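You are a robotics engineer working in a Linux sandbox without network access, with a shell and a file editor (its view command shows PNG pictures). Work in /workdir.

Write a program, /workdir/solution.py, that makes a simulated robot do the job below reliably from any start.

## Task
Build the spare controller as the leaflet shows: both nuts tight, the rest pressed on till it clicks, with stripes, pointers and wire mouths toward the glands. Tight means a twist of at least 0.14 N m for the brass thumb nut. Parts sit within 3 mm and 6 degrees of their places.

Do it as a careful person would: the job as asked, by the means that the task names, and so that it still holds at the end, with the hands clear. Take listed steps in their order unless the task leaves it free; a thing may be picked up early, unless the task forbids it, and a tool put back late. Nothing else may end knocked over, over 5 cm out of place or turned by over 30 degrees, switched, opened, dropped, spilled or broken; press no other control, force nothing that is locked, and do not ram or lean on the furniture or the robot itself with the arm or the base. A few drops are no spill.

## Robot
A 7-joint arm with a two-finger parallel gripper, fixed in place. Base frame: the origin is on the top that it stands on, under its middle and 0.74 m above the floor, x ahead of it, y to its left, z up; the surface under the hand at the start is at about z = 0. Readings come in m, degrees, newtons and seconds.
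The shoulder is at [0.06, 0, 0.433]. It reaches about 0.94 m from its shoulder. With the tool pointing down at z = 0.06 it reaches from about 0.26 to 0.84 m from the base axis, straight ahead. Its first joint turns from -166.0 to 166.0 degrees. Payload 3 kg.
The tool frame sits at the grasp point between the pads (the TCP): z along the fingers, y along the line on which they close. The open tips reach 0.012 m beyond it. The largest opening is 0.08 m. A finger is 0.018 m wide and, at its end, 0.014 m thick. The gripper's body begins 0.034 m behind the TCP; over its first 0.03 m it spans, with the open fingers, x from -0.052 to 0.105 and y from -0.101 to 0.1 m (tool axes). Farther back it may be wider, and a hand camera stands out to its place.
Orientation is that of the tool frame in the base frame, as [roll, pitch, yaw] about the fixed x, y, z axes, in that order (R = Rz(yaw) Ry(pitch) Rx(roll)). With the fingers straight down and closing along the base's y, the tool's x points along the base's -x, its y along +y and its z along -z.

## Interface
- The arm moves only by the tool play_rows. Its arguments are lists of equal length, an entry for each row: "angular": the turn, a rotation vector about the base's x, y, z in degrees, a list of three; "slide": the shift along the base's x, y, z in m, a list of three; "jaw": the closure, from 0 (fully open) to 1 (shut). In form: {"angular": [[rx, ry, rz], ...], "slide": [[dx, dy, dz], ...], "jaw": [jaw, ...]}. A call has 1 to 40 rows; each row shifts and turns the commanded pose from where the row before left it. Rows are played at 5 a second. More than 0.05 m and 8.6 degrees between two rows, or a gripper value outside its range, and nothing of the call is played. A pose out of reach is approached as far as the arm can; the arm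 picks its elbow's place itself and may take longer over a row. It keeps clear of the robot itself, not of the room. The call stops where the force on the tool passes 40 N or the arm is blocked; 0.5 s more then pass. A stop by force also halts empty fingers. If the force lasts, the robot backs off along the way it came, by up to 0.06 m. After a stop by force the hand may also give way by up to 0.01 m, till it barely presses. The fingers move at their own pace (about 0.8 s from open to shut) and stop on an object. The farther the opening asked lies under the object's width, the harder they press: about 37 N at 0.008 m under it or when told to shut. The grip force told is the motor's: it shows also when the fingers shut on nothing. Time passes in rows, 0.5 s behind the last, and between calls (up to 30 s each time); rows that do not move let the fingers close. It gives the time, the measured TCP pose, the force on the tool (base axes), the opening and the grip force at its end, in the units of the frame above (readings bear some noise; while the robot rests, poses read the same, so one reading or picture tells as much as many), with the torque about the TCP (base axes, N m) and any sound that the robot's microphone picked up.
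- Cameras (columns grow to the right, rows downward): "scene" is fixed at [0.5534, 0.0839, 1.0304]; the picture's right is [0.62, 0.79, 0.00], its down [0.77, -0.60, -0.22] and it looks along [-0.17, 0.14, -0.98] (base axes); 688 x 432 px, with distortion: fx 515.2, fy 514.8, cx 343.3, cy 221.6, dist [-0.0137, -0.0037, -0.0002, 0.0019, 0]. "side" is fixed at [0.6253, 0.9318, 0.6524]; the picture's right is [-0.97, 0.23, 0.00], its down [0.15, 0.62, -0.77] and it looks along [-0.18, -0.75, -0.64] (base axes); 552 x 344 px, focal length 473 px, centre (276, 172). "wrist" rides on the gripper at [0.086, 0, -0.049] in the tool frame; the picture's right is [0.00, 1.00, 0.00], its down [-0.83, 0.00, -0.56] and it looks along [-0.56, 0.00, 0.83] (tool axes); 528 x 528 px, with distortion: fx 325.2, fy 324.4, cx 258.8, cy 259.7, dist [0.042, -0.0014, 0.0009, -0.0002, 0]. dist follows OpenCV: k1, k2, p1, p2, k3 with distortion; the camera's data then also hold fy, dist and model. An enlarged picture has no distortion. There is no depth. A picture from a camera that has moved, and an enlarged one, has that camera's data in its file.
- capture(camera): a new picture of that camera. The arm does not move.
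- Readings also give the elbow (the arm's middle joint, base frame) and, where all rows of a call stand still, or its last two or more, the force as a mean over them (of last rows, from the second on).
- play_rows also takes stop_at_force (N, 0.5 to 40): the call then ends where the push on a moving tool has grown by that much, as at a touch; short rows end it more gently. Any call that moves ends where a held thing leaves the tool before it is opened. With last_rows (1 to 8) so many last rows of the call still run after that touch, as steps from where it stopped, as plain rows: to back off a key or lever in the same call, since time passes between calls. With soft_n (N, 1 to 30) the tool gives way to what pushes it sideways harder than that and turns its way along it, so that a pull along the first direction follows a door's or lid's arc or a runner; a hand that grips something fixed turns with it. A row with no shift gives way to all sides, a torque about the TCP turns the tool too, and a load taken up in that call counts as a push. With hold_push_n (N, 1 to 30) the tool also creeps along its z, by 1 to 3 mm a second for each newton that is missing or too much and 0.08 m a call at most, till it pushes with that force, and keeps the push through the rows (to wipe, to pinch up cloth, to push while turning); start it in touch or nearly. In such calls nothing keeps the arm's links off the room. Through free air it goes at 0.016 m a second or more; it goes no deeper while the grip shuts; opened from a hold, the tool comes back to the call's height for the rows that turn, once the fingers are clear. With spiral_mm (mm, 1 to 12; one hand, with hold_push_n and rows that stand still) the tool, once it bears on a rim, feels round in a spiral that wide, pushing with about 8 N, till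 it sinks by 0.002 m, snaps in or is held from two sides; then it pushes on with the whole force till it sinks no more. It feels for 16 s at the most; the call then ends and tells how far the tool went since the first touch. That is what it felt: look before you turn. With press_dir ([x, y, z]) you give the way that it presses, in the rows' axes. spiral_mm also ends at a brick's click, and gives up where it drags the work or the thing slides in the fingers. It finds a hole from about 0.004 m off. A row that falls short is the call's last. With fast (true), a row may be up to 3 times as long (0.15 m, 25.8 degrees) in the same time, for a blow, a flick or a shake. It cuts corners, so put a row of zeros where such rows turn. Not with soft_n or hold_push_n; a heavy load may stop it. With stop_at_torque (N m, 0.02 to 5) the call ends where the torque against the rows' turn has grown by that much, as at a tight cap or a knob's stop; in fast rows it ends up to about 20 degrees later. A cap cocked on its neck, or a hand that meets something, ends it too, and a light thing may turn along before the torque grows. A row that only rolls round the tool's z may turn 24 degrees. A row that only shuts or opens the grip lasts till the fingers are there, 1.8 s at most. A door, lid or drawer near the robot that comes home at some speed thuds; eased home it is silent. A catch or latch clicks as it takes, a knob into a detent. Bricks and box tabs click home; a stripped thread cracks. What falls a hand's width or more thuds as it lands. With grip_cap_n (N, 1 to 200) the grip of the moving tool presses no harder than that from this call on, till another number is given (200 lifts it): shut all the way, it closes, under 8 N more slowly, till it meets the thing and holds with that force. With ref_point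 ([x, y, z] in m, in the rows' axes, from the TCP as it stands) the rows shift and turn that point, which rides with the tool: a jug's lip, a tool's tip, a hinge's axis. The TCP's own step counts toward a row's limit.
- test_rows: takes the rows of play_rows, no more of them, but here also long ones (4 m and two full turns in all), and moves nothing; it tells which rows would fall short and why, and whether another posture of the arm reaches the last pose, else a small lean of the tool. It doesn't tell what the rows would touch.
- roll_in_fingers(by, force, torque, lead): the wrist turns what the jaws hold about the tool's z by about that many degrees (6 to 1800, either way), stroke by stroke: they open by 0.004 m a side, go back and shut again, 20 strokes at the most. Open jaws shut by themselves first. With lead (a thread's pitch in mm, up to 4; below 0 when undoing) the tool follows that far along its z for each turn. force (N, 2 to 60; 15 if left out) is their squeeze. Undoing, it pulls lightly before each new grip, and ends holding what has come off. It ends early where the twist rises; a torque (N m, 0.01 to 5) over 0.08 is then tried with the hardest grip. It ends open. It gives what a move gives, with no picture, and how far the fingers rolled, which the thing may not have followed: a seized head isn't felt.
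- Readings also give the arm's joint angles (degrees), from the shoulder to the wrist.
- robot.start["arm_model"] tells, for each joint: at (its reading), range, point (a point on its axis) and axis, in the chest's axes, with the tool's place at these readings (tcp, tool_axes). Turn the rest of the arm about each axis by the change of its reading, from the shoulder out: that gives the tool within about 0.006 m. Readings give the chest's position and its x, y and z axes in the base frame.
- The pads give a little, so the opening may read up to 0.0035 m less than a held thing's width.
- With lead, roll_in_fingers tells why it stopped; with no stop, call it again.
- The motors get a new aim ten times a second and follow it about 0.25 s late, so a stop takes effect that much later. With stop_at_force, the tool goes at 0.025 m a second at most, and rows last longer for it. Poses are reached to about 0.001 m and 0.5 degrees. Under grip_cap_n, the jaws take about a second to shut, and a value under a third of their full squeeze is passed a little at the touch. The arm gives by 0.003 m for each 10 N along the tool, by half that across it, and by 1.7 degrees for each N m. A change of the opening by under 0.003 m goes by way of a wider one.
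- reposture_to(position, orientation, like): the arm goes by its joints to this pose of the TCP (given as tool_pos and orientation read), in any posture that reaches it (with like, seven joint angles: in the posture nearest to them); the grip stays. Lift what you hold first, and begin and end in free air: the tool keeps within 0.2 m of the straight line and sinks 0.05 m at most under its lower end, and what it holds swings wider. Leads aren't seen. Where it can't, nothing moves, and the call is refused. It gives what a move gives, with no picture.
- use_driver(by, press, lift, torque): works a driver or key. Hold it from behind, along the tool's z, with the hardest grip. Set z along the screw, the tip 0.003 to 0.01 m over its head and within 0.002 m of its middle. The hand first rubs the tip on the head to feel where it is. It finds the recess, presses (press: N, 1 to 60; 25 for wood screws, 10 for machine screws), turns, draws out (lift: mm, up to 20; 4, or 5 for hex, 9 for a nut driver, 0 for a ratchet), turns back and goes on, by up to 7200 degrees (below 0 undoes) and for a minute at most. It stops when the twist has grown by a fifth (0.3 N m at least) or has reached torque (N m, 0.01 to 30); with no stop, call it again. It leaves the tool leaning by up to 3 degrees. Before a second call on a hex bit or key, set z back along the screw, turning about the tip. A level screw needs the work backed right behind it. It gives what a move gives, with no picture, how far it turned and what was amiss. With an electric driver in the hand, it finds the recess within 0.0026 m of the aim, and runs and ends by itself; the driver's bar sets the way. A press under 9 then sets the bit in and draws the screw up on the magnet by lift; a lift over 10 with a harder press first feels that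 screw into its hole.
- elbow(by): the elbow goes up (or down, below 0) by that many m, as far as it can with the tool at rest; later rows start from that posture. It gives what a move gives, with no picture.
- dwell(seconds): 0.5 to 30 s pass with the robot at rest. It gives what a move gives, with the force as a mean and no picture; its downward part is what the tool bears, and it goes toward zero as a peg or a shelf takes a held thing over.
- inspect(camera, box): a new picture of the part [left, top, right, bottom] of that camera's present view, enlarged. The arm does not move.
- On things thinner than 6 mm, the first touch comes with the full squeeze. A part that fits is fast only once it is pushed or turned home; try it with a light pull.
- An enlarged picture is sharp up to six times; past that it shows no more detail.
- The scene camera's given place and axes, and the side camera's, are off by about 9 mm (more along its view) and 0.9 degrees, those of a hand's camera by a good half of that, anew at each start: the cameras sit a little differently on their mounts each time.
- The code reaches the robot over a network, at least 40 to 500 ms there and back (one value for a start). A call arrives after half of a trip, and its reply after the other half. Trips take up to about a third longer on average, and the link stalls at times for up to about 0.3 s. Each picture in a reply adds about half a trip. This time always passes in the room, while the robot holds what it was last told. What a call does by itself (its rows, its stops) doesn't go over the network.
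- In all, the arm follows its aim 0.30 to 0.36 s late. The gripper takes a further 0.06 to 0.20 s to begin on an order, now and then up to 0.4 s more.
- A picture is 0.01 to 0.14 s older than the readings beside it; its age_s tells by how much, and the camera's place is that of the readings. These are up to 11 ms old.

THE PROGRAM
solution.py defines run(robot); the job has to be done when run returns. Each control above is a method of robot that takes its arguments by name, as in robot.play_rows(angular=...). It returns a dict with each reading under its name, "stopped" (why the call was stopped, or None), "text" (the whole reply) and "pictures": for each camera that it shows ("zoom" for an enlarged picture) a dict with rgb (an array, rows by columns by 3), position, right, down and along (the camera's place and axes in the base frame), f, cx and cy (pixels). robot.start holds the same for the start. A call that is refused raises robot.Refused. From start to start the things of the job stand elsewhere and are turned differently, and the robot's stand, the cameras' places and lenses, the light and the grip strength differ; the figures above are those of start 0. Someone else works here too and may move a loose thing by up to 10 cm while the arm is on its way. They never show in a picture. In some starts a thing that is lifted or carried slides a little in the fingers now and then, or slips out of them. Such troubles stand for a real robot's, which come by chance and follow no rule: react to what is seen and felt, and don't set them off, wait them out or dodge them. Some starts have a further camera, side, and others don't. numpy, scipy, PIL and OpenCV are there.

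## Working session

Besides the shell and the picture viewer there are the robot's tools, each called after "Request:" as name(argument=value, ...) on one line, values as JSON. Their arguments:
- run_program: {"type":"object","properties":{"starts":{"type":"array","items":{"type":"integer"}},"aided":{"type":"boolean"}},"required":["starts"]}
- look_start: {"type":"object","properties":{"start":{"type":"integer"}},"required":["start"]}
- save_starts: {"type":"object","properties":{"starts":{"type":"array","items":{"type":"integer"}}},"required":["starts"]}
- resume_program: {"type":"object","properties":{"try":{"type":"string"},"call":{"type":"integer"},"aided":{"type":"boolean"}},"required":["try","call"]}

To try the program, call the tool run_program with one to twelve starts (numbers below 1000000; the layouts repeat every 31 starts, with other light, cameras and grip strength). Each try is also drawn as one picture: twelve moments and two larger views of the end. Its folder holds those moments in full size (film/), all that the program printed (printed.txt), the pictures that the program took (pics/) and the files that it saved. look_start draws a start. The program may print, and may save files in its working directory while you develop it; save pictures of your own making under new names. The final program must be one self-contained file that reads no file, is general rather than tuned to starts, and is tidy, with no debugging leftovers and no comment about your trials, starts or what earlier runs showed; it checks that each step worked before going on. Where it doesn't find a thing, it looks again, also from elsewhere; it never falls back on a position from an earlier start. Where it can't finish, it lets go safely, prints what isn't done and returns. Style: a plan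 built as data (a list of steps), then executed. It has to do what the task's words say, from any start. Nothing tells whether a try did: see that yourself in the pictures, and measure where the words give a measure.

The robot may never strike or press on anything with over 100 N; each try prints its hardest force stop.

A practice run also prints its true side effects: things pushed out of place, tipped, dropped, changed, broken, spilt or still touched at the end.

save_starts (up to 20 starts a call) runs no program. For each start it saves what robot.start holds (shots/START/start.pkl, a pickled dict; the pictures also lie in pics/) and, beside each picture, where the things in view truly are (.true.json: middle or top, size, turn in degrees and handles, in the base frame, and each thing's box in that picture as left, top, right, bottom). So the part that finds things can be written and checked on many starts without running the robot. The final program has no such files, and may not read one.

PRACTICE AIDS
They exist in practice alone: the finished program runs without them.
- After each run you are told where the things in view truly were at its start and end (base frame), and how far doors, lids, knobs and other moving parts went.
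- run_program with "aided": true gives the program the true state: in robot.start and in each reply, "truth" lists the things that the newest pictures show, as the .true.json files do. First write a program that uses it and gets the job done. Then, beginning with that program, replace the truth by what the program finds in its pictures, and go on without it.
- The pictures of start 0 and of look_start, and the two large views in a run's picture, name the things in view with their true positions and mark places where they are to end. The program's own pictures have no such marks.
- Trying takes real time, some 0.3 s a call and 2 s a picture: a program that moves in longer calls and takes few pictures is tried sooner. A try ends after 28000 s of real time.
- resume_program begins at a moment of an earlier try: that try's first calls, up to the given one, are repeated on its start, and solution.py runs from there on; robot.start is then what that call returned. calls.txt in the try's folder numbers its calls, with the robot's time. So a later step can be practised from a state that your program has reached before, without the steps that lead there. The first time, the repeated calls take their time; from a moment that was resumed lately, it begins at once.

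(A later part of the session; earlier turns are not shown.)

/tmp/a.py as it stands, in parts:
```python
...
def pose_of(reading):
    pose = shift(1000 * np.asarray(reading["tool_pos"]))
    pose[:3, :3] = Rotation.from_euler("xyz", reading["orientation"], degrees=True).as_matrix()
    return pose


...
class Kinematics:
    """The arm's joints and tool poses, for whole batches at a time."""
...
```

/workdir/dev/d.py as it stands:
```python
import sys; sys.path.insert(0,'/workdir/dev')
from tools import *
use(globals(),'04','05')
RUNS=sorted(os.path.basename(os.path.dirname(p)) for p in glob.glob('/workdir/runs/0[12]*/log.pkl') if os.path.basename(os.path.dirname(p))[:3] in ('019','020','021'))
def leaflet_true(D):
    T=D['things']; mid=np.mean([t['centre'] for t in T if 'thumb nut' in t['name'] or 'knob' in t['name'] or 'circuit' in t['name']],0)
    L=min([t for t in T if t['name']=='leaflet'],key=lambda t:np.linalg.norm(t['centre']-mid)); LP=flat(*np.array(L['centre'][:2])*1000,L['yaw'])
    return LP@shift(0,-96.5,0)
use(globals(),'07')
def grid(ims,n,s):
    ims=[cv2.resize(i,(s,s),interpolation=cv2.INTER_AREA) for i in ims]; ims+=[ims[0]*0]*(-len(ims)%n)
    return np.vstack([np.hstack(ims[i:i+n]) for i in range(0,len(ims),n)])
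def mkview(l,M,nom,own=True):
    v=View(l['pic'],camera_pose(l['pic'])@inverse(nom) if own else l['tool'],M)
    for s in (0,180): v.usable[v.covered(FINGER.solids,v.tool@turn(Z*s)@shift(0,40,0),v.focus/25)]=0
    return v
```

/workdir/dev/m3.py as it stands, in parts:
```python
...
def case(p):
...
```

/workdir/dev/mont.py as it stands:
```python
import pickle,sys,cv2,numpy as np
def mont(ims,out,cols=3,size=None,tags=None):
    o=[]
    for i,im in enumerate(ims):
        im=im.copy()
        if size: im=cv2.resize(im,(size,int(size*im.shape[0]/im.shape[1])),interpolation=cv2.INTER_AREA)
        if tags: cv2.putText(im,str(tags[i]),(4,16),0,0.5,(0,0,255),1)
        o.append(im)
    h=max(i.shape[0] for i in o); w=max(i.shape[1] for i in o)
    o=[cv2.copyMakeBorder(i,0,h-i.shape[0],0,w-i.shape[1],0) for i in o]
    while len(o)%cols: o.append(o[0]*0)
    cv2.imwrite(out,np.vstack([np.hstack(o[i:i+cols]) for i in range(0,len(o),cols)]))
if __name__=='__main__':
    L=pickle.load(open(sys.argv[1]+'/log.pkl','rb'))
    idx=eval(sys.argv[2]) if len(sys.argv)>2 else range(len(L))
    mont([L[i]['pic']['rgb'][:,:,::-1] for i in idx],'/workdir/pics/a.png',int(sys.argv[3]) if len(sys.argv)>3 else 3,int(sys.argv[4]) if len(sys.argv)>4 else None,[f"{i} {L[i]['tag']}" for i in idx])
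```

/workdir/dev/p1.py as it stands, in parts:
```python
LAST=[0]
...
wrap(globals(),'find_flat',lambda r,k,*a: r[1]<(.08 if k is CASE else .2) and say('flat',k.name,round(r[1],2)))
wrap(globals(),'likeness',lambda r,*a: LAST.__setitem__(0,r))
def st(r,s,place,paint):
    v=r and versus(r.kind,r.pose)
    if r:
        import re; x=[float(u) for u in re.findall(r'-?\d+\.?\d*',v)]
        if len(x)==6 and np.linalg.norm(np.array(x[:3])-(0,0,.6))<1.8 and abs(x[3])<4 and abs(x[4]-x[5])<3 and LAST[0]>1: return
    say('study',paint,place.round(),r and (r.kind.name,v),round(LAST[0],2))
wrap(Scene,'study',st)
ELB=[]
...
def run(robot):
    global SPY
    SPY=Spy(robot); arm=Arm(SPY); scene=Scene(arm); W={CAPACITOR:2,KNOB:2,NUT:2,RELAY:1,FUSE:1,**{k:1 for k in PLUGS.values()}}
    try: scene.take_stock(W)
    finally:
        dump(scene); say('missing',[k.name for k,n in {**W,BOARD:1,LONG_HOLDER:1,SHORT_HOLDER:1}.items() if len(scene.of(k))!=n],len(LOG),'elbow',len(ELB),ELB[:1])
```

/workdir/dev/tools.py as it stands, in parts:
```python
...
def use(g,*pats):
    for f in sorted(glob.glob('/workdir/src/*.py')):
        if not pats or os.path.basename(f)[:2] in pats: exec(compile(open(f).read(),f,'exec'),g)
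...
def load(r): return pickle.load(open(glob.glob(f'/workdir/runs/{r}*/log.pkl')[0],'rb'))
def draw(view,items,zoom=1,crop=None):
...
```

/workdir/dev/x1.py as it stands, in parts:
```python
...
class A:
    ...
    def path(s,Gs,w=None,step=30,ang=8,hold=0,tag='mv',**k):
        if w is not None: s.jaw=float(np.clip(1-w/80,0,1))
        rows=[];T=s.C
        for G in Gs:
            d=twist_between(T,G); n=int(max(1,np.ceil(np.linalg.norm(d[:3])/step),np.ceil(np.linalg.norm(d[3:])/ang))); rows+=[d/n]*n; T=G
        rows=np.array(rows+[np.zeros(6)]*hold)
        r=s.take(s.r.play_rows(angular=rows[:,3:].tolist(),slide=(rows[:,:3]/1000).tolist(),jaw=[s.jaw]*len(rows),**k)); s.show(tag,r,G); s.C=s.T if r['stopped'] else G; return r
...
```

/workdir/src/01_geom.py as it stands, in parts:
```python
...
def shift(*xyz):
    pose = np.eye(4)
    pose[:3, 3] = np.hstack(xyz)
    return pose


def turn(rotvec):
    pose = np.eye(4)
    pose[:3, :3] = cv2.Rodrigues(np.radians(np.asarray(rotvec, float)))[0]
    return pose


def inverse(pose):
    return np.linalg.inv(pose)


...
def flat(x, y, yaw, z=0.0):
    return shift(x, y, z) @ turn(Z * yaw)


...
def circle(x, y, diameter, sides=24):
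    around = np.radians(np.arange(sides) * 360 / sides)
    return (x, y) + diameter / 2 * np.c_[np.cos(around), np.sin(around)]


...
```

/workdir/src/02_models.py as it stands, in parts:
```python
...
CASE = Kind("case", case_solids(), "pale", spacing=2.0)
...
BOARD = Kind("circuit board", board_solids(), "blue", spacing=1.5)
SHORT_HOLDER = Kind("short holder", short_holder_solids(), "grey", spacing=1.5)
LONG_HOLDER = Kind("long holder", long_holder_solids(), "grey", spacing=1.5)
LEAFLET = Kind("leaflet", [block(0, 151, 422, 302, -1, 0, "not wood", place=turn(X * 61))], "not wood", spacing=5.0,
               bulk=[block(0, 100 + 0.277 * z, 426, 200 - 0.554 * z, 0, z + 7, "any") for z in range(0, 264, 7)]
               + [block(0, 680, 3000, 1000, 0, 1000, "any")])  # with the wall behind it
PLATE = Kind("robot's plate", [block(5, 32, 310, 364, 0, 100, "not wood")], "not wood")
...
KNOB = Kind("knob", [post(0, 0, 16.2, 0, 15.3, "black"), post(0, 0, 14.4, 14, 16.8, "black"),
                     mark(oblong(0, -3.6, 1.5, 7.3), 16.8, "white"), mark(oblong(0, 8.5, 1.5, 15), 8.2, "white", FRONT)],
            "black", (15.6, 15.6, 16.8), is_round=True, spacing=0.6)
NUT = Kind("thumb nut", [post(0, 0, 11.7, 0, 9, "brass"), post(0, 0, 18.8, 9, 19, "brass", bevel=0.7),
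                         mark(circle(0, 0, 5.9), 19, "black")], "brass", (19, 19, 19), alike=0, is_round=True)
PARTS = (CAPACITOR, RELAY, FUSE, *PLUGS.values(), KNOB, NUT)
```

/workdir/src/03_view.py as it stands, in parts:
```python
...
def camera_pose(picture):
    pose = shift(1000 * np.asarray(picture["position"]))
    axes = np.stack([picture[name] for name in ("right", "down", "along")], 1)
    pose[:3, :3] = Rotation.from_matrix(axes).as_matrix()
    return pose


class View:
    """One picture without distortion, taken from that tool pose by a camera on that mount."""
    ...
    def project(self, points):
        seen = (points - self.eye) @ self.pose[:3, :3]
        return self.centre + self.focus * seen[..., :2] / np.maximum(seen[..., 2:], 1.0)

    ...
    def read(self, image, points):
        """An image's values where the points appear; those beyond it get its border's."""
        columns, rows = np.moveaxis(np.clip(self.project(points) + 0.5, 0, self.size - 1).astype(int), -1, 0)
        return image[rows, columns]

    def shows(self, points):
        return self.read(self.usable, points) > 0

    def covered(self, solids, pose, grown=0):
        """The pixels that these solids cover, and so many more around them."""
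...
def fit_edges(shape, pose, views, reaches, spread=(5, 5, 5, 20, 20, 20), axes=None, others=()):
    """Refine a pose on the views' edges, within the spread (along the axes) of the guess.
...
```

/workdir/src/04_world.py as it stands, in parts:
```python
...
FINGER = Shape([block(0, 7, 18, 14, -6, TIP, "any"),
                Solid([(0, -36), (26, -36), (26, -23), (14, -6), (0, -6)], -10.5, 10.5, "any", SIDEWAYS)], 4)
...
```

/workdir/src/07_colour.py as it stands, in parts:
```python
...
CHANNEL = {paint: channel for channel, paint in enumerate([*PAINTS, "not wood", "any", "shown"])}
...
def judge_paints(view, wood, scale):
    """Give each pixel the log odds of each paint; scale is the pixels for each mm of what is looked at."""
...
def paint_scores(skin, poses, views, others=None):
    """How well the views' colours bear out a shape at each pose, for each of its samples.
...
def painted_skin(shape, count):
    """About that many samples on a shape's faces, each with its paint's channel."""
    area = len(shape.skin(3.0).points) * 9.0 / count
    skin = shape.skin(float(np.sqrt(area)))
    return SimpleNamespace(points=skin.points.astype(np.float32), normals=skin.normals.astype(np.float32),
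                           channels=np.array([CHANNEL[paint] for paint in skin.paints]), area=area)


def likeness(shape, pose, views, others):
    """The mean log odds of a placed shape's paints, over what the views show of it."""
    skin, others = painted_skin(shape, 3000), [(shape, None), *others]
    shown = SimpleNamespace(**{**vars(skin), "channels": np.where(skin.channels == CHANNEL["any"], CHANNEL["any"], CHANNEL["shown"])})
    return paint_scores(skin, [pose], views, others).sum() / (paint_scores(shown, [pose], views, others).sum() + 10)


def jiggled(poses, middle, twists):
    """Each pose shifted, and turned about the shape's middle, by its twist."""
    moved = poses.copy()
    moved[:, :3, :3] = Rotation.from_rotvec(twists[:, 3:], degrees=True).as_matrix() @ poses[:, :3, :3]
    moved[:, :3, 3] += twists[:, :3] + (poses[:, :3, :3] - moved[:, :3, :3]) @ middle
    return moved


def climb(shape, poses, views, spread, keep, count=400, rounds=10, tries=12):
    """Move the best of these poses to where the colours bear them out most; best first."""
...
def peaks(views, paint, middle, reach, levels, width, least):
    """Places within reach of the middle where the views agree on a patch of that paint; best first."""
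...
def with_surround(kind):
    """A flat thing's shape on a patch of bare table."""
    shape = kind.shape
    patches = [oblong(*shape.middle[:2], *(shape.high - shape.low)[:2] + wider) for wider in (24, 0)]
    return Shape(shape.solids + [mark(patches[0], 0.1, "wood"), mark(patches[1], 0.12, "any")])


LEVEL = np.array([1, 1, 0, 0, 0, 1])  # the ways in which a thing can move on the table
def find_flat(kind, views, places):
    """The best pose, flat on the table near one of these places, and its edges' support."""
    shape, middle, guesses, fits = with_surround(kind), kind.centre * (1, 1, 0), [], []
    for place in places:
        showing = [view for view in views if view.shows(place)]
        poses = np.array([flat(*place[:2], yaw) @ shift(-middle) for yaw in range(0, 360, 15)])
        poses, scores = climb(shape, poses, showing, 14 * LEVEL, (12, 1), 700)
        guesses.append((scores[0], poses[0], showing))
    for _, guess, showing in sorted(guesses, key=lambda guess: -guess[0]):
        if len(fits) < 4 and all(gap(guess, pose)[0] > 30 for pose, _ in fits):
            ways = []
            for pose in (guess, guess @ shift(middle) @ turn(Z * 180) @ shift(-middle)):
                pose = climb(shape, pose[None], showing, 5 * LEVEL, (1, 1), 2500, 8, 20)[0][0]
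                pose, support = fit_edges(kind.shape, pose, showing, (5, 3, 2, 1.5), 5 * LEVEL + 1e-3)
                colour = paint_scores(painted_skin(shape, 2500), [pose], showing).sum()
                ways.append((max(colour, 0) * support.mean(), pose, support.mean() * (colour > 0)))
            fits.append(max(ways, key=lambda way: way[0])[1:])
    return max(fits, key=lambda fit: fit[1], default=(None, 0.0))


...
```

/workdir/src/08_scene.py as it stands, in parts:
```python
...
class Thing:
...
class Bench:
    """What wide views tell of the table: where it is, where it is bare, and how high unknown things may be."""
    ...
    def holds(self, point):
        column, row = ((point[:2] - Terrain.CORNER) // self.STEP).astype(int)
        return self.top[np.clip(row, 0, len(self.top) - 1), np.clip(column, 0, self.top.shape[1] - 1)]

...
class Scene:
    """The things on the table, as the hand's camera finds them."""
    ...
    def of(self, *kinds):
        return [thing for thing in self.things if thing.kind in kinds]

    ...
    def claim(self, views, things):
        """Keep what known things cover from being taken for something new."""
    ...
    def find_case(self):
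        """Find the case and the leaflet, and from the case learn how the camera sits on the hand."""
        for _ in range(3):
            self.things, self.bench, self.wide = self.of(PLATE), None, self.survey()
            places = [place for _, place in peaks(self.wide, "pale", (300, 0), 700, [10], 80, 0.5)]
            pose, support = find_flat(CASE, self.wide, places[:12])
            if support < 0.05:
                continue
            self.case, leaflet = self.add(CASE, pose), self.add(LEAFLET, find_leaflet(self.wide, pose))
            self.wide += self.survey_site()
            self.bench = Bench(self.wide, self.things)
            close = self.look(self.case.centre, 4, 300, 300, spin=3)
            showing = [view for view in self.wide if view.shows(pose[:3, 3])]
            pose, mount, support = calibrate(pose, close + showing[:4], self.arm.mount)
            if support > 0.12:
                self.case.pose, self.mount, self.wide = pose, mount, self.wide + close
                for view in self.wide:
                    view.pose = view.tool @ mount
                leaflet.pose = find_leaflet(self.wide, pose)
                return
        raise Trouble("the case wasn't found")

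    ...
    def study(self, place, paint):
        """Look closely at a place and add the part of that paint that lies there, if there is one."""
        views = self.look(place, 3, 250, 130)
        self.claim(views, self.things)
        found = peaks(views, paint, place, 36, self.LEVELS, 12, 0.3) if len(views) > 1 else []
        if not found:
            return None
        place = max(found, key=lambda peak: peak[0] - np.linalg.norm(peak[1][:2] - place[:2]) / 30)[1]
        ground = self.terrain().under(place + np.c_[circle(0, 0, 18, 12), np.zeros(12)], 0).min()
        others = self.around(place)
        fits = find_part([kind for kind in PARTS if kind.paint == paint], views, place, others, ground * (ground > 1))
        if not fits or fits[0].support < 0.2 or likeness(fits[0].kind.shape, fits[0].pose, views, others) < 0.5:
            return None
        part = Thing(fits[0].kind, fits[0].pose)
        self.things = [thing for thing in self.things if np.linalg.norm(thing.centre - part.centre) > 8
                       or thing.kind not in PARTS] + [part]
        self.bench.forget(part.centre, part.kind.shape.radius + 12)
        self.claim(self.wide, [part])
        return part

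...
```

Request:
run_program(starts=[74,75], aided=true)

```text
start 74: the program ran to its end; ended at 389 s after 116 calls; force stops 0; side effects: none; picture: runs/020_start74/film.png
truly, at the start (base frame, m): circuit board middle [0.107, 0.323, 0.013], turned -161.0 degrees; capacitor middle [0.335, 0.109, 0.011], turned 155.0 degrees; capacitor middle [0.44, 0.385, 0.029], turned 145.0 degrees; relay middle [0.459, 0.208, 0.009], turned -171.0 degrees; blade fuse middle [0.376, 0.323, 0.012], turned -150.0 degrees; two-way terminal plug middle [0.406, 0.217, 0.012], turned 84.0 degrees; three-way terminal plug middle [0.799, 0.269, 0.012], turned 21.0 degrees; four-way terminal plug middle [0.436, 0.281, 0.02], turned 0.0 degrees; control knob middle [0.297, 0.44, 0.009], turned 26.0 degrees; control knob middle [0.125, 0.438, 0.009], turned -127.0 degrees; brass thumb nut middle [0.488, 0.286, 0.01], turned -81.0 degrees; brass thumb nut middle [0.231, 0.396, 0.01], turned -124.0 degrees; long parts holder middle [0.62, 0.315, 0.007], turned 0.0 degrees
truly, at the end (base frame, m): circuit board middle [0.107, 0.323, 0.013], turned -161.0 degrees; capacitor middle [0.335, 0.109, 0.011], turned 155.0 degrees; capacitor middle [0.44, 0.385, 0.029], turned 145.0 degrees; relay middle [0.459, 0.208, 0.009], turned -171.0 degrees; blade fuse middle [0.376, 0.323, 0.012], turned -150.0 degrees; two-way terminal plug middle [0.406, 0.217, 0.012], turned 84.0 degrees; three-way terminal plug middle [0.799, 0.269, 0.012], turned 21.0 degrees; four-way terminal plug middle [0.436, 0.281, 0.02], turned 0.0 degrees; control knob middle [0.297, 0.44, 0.009], turned 26.0 degrees; control knob middle [0.125, 0.438, 0.009], turned -127.0 degrees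; brass thumb nut middle [0.488, 0.286, 0.01], turned -81.0 degrees; brass thumb nut middle [0.231, 0.396, 0.01], turned -124.0 degrees; long parts holder middle [0.62, 0.315, 0.007], turned 0.0 degrees; short parts holder middle [0.6, 0.4, 0.007], turned 0.0 degrees
[45 112] calibrate 0.138 [ 2.4  5.6 -9.3 -0.2 -0.1  0.1] 0.0
[52 156] study black [438. 385.  22.] ('capacitor', 'err [-0.1 -0.1 -0.6] yaw -10 tilt 10/10') 1.36
[116 388] missing [] 53 elbow 9 [(array([-25., -29., -28., 153., -60.,  64., -35.]), array([-34., -27., -20., 154., -56.,  60., -38.]), array([0.1, 0. ]), 1.3, None)]

start 75: the program ran to its end; ended at 423 s after 137 calls; force stops 0; side effects: none; picture: runs/020_start75/film.png
truly, at the start (base frame, m): circuit board middle [0.702, 0.42, 0.013], turned 5.0 degrees; capacitor middle [0.632, 0.157, 0.02], turned 134.0 degrees; capacitor middle [0.368, 0.272, 0.011], turned 94.0 degrees; relay middle [0.578, 0.056, 0.009], turned -131.0 degrees; blade fuse middle [0.554, 0.038, 0.004], turned -39.0 degrees; two-way terminal plug middle [0.255, 0.141, 0.012], turned 102.0 degrees; three-way terminal plug middle [0.355, 0.18, 0.012], turned 31.0 degrees; four-way terminal plug middle [0.466, -0.125, 0.012], turned -139.0 degrees; control knob middle [0.428, 0.32, 0.009], turned 105.0 degrees; control knob middle [0.861, 0.177, 0.009], turned 179.0 degrees; brass thumb nut middle [0.653, 0.113, 0.01], turned 82.0 degrees; brass thumb nut middle [0.569, -0.01, 0.01], turned 27.0 degrees; leaflet middle [0.727, -0.035, 0.133], turned -135.0 degrees; short parts holder middle [0.424, -0.071, 0.007], turned -135.0 degrees; long parts holder middle [0.35, -0.025, 0.007], turned -135.0 degrees
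truly, at the end (base frame, m): circuit board middle [0.702, 0.42, 0.013], turned 5.0 degrees; capacitor middle [0.632, 0.157, 0.02], turned 134.0 degrees; capacitor middle [0.368, 0.272, 0.011], turned 94.0 degrees; relay middle [0.578, 0.056, 0.009], turned -131.0 degrees; blade fuse middle [0.554, 0.038, 0.004], turned -39.0 degrees; two-way terminal plug middle [0.255, 0.141, 0.012], turned 102.0 degrees; three-way terminal plug middle [0.355, 0.18, 0.012], turned 31.0 degrees; four-way terminal plug middle [0.466, -0.125, 0.012], turned -139.0 degrees; control knob middle [0.428, 0.32, 0.009], turned 105.0 degrees; control knob middle [0.861, 0.177, 0.009], turned 179.0 degrees; brass thumb nut middle [0.653, 0.113, 0.01], turned 82.0 degrees; brass thumb nut middle [0.569, -0.01, 0.01], turned 27.0 degrees; long parts holder middle [0.35, -0.025, 0.007], turned -135.0 degrees; short parts holder middle [0.424, -0.071, 0.007], turned -135.0 degrees; impeller middle [0.173, -0.202, 0.009], turned -103.0 degrees; pump casing middle [0.237, -0.286, 0.065], turned -135.0 degrees
[46 108] calibrate 0.135 [-6.9  2.8  1.2 -0.4 -0.4  0.1] 45.0
[66 198] study black [471. 176.  13.] None 1.66
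[72 221] study black [528. 233.  13.] None 1.66
[78 243] study black [501. 206.  13.] None 1.66
[90 282] study brass [543.  35.   4.] None 1.66
[96 302] study brass [417. 425.  13.] None 1.66
[102 315] study brass [387. 395.  31.] None 1.66
[137 422] missing ['knob', 'thumb nut'] 62 elbow 12 [(array([ 47., -25.,  27., 151.,  59.,  60.,  37.]), array([ 68., -22.,   8., 152.,  52.,  54.,  42.]), array([0.5, 0.1]), 1.5, None)]
```

```bash
cd /workdir; cat > dev/e.py <<'E'
import sys; sys.path.insert(0,'/workdir/dev')
from tools import *
use(globals())
import time
KINDS={k.name:k for k in (CASE,BOARD,SHORT_HOLDER,LONG_HOLDER,LEAFLET,PLATE,*PARTS)}
NAMES={'capacitor':'capac','relay':'relay','fuse':'blade fuse','2-way plug':'two-way','3-way plug':'three-way','4-way plug':'four-way','knob':'control knob','thumb nut':'thumb nut','circuit board':'circuit b','short holder':'short parts','long holder':'long parts'}
def grid(ims,n,s):
    ims=[cv2.resize(i,(s,s),interpolation=cv2.INTER_AREA) for i in ims]; ims+=[ims[0]*0]*(-len(ims)%n)
    return np.vstack([np.hstack(ims[i:i+n]) for i in range(0,len(ims),n)])
def view_of(D,i,fringe=4.):
    l=D['log'][i]; p=dict(l['pic']); p['rgb']=cv2.imdecode(p['rgb'],1); v=View(p,camera_pose(p)@inverse(D['nominal']),D['mount'])
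    for s in (0,180): v.usable[v.covered(FINGER.solids,v.tool@turn(Z*s)@shift(0,(l['w'] if l['w'] is not None else .08)*500,0),fringe*v.focus/100)]=0
    return v
class FakeArm:
    def __init__(s,D): s.kinematics=Kinematics(D['start']); s.mount=D['nominal']; s.load=None; s.joints=np.array(D['start']['joint angles']); s.pose=pose_of(D['start'])
def scene_of(D,wide=True):
    S=Scene(FakeArm(D)); S.mount=D['mount']; S.wood=D['wood']; S.things=[Thing(KINDS[n],p) for n,p in D['things']]; S.case=S.of(CASE)[0]
    if wide:
        S.wide=[view_of(D,i) for i in range(20)]
        for i,v in enumerate(S.wide): judge_paints(v,S.wood,v.focus/(480 if i<8 else 400 if i<16 else 280))
        fixed=[t for t in S.things if t.kind not in PARTS]; S.claim(S.wide,fixed); S.bench=Bench(S.wide,fixed)
    return S
def truths(D,kind): return [np.array(t['centre'])*1000 for t in D['truth'] if NAMES[kind.name] in t['name']]
E
cat > dev/w3.py <<'E'
from e import *
D=load(sys.argv[1]); S=scene_of(D)
for paint in ('black','brass','green','yellow','orange'):
    T=[p for k in PARTS if k.paint==paint for p in truths(D,k)]
    P=[(s,p) for s,p in peaks(S.wide,paint,S.case.centre,750,S.LEVELS[::3],12,-.5) if S.bench.holds(p) and np.hypot(*p[:2])<960]
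    print(paint,len(T),[f"{s:.2f}"+('*' if min(np.hypot(*(p-t)[:2]) for t in T)<15 else str(p.round().astype(int))) for s,p in P[:9]])
ims=[draw(v,[]) for v in S.wide[8:]]
for im,v in zip(ims,S.wide[8:]):
    for k in (KNOB,NUT):
        for t in truths(D,k): cv2.circle(im,tuple(v.project(t).astype(int).tolist()),18,(255,0,255))
cv2.imwrite('/tmp/a.png',grid(ims,4,400))
E
python dev/w3.py 020_start75
```

```text
black 4 ['1.84*', '1.75*', '1.60*', '1.56[528 236  13]', '1.55[471 176  13]', '1.44[501 209  13]', '1.00*', '0.98[369  -4  13]', '0.93[336 -37  13]']
brass 2 ['1.91*', '0.37[543  35   4]', '0.18[558  23   4]', '-0.07[417 425  13]', '-0.10[387 395  31]', '-0.10[588  50  13]', '-0.11[501 539  13]', '-0.11[501 542  13]', '-0.11[504 542  13]']
green 3 ['1.97*', '1.89*', '1.45*', '-0.07[417 425  13]', '-0.10[387 395  31]', '-0.11[501 539  13]', '-0.11[501 542  13]', '-0.11[504 542  13]', '-0.11[504 545  13]']
yellow 1 ['2.04*', '0.43[651 116  13]', '-0.07[417 425  13]', '-0.10[387 395  31]', '-0.11[501 539  13]', '-0.11[501 542  13]', '-0.11[504 542  13]', '-0.11[504 545  13]', '-0.11[507 545  13]']
orange 1 ['2.13*', '-0.07[417 425  13]', '-0.10[387 395  31]', '-0.11[501 539  13]', '-0.11[501 542  13]', '-0.11[504 542  13]', '-0.11[504 545  13]', '-0.11[507 545  13]', '-0.11[507 548  13]']
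```

View /tmp/a.png

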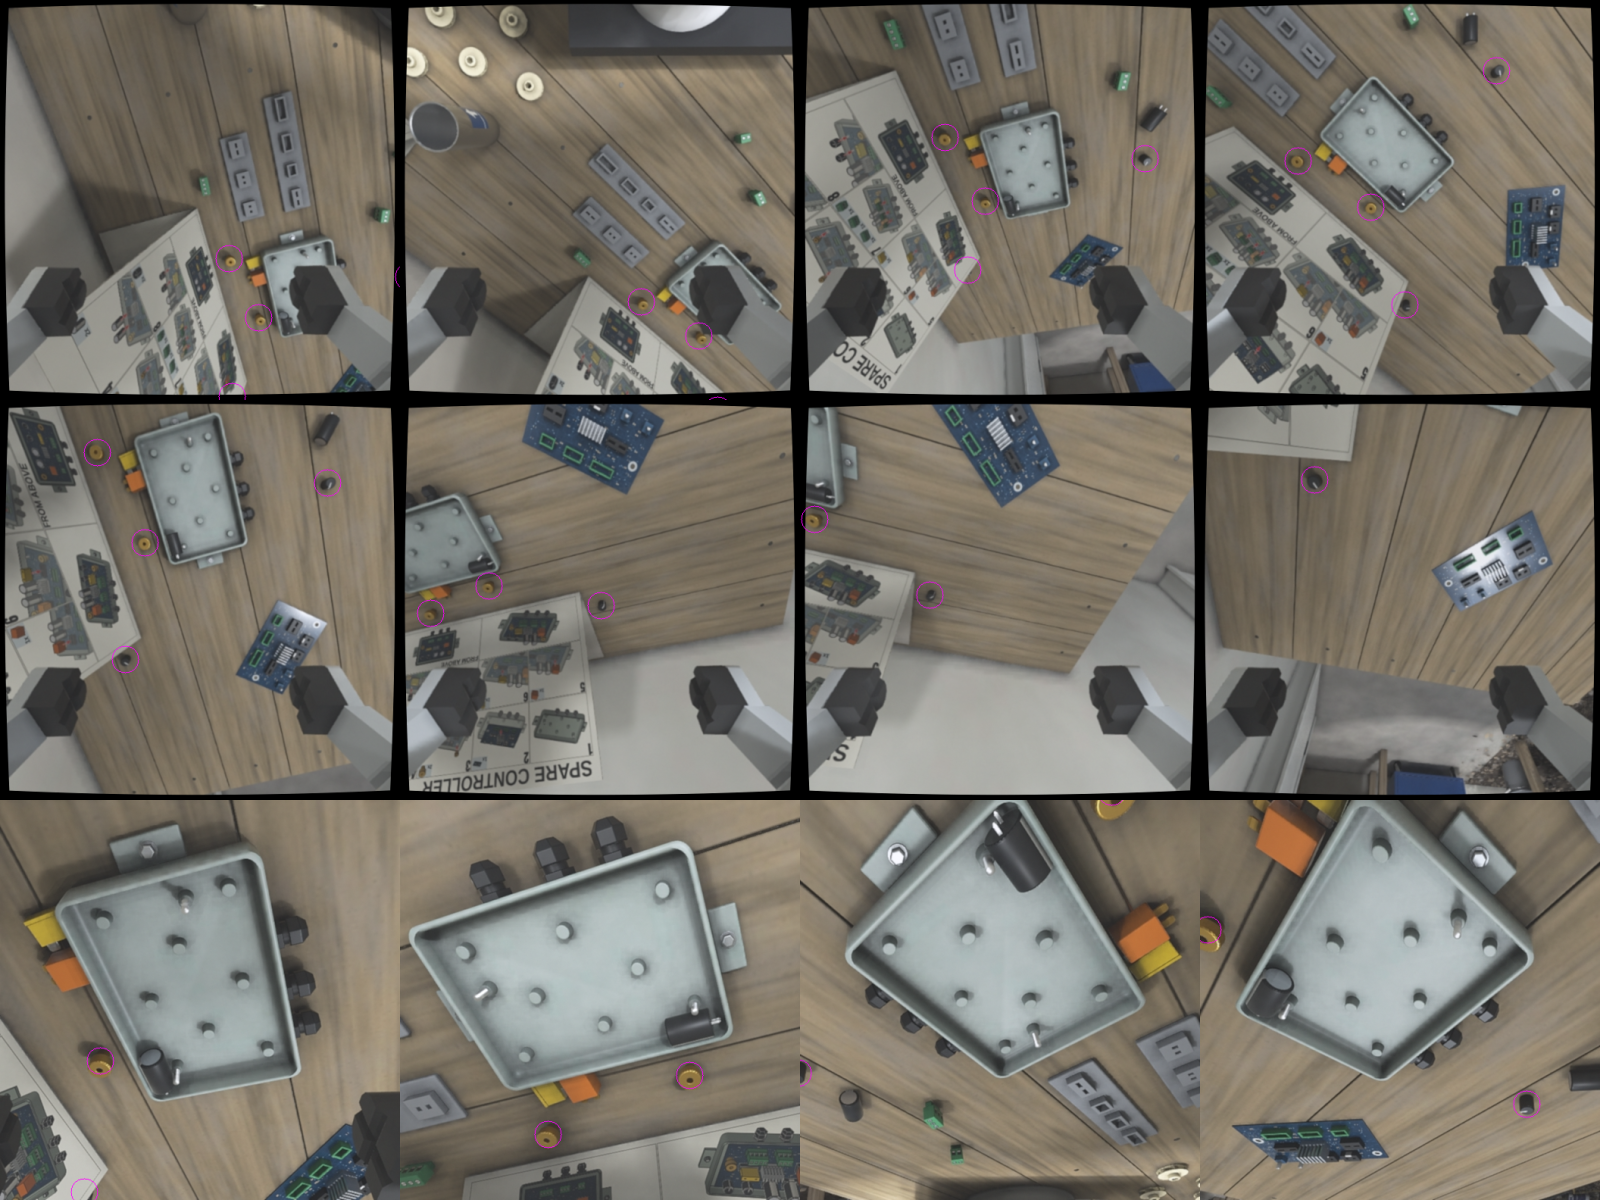

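```bash
cd /workdir; cat > dev/w4.py <<'E'
import d
from e import *
def both(kind,views,guess):
    shape,middle=with_surround(kind),kind.centre*(1,1,0); showing=[v for v in views if v.shows(guess[:3,3])]; out=[]
    for pose in (guess, guess @ shift(middle) @ turn(Z * 180) @ shift(-middle)):
        pose = climb(shape, pose[None], showing, 5 * LEVEL, (1, 1), 2500, 8, 20)[0][0]
        pose, support = fit_edges(kind.shape, pose, showing, (5, 3, 2, 1.5), 5 * LEVEL + 1e-3)
        out.append((paint_scores(painted_skin(shape, 2500), [pose], showing).sum(),support.mean()))
    return f'{out[0][0]/out[1][0]:.2f}/{out[0][1]/out[1][1]:.2f}'
for r in d.RUNS[:10]:
    D=load(r); L=D['log']; M=D['mount']; mount,case,w,board=pickle.load(open(f'/tmp/{r}.pkl','rb'))
    S0=[d.mkview(l,M,M) for l in L if l['tag']=='survey']; S=[d.mkview(l,mount,M) for l in L if l['tag']=='survey']
    for v in S+S0: judge_paints(v,w,.68)
    print(r,both(CASE,S0,case),both(BOARD,S,board),[both(k,S,flat(*np.array(t['centre'][:2])*1000,t['yaw'])) for k in (LONG_HOLDER,SHORT_HOLDER) for t in D['things'] if NAMES[k.name] in t['name']])
for r in ('020_start74','020_start75'):
    D=load(r); S=scene_of(D); V=S.wide[:8]
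    for v in V: v.pose=v.tool@D['nominal']; judge_paints(v,S.wood,.68)
    print(both(CASE,V,S.case.pose))
E
python dev/w4.py
```

```text
019_start64 1.06/1.00 1.89/1.35 []
019_start65 1.07/1.00 1.56/1.31 []
019_start66 1.07/1.33 1.50/1.55 ['1.04/1.32']
019_start67 1.02/1.04 1.52/1.55 []
019_start68 1.05/1.09 1.62/1.36 ['1.02/1.31', '1.01/1.18']
019_start69 1.08/1.02 1.54/1.44 []
019_start70 1.02/1.20 1.65/1.32 []
019_start71 1.04/0.93 1.54/1.42 []
019_start72 1.06/1.09 1.66/1.27 ['1.03/1.44', '1.00/1.23']
019_start73 1.05/1.20 1.50/1.56 ['1.00/1.45', '1.00/1.22']
1.05/0.98
0.97/1.38
```

```bash
cd /workdir; python - <<'E'
p='/workdir/src/07_colour.py'; s=open(p).read()
a=s.index('def likeness('); b=s.index('def jiggled(')
s=s[:a]+'''def likeness(shape, pose, views, others=()):
    """For each paint of a placed shape, its mean log odds over what the views show of it."""
    skin, others = painted_skin(shape, 3000), [(shape, None), *others]
    plain = SimpleNamespace(**{**vars(skin), "channels": np.full_like(skin.channels, CHANNEL["shown"])})
    scores, shown = (np.bincount(skin.channels, paint_scores(one, [pose], views, others)[0], len(CHANNEL)) for one in (skin, plain))
    return dict(zip(CHANNEL, scores / (shown + 10)))


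'''+s[b:]
s=s.replace('''                colour = paint_scores(painted_skin(shape, 2500), [pose], showing).sum()
                ways.append((max(colour, 0) * support.mean(), pose, support.mean() * (colour > 0)))
''','''                paints = likeness(kind.shape, pose, showing)
                ways.append((sum(paints.values()) + 10 * support.mean(), pose, support.mean() * (paints[kind.paint] > 0)))
''')
open(p,'w').write(s)
p='/workdir/src/08_scene.py'; s=open(p).read()
s=s.replace("views, others) < 0.5:","views, others)[paint] < 0.5:")
s=s.replace("            if support > 0.12:","            if support > 0.12 and likeness(CASE.shape, pose, close)[\"black\"] > 0:")
open(p,'w').write(s)
p='/workdir/dev/w4.py'; s=open(p).read()
s=s.replace("paint_scores(painted_skin(shape, 2500), [pose], showing).sum(),","sum(likeness(kind.shape,pose,showing).values()),").replace("{out[0][0]/out[1][0]:.2f}/{out[0][1]/out[1][1]:.2f}","{out[0][0]-out[1][0]:.2f}/{10*(out[0][1]-out[1][1]):.2f}")
open(p,'w').write(s)
p='/workdir/dev/p1.py'; s=open(p).read()
s=s.replace("LAST.__setitem__(0,r))","LAST.__setitem__(0,r))").replace("and LAST[0]>1:","and LAST[0][paint]>1:").replace("round(LAST[0],2))","round(LAST[0][paint],2))")
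s=s.replace(",'elbow',len(ELB),ELB[:1])",",'elbow',len(ELB))")
open(p,'w').write(s)
E
python dev/w4.py; ./mk dev/hook.py dev/p1.py
```

```text
019_start64 2.93/-0.00 9.03/0.63 []
019_start65 3.95/-0.00 9.97/0.78 []
019_start66 4.22/0.39 9.99/0.84 ['0.02/0.44']
019_start67 3.80/0.05 10.08/0.97 []
019_start68 3.11/0.09 9.10/0.60 ['-0.00/0.64', '0.00/0.43']
019_start69 2.19/0.03 10.32/1.01 []
019_start70 1.83/0.22 10.31/0.75 []
019_start71 3.45/-0.12 9.81/0.79 []
019_start72 3.55/0.08 8.52/0.52 ['-0.00/0.87', '-0.00/0.56']
019_start73 2.91/0.22 9.86/1.08 ['0.01/0.74', '-0.01/0.49']
3.80/-0.02
-2.05/0.27
```

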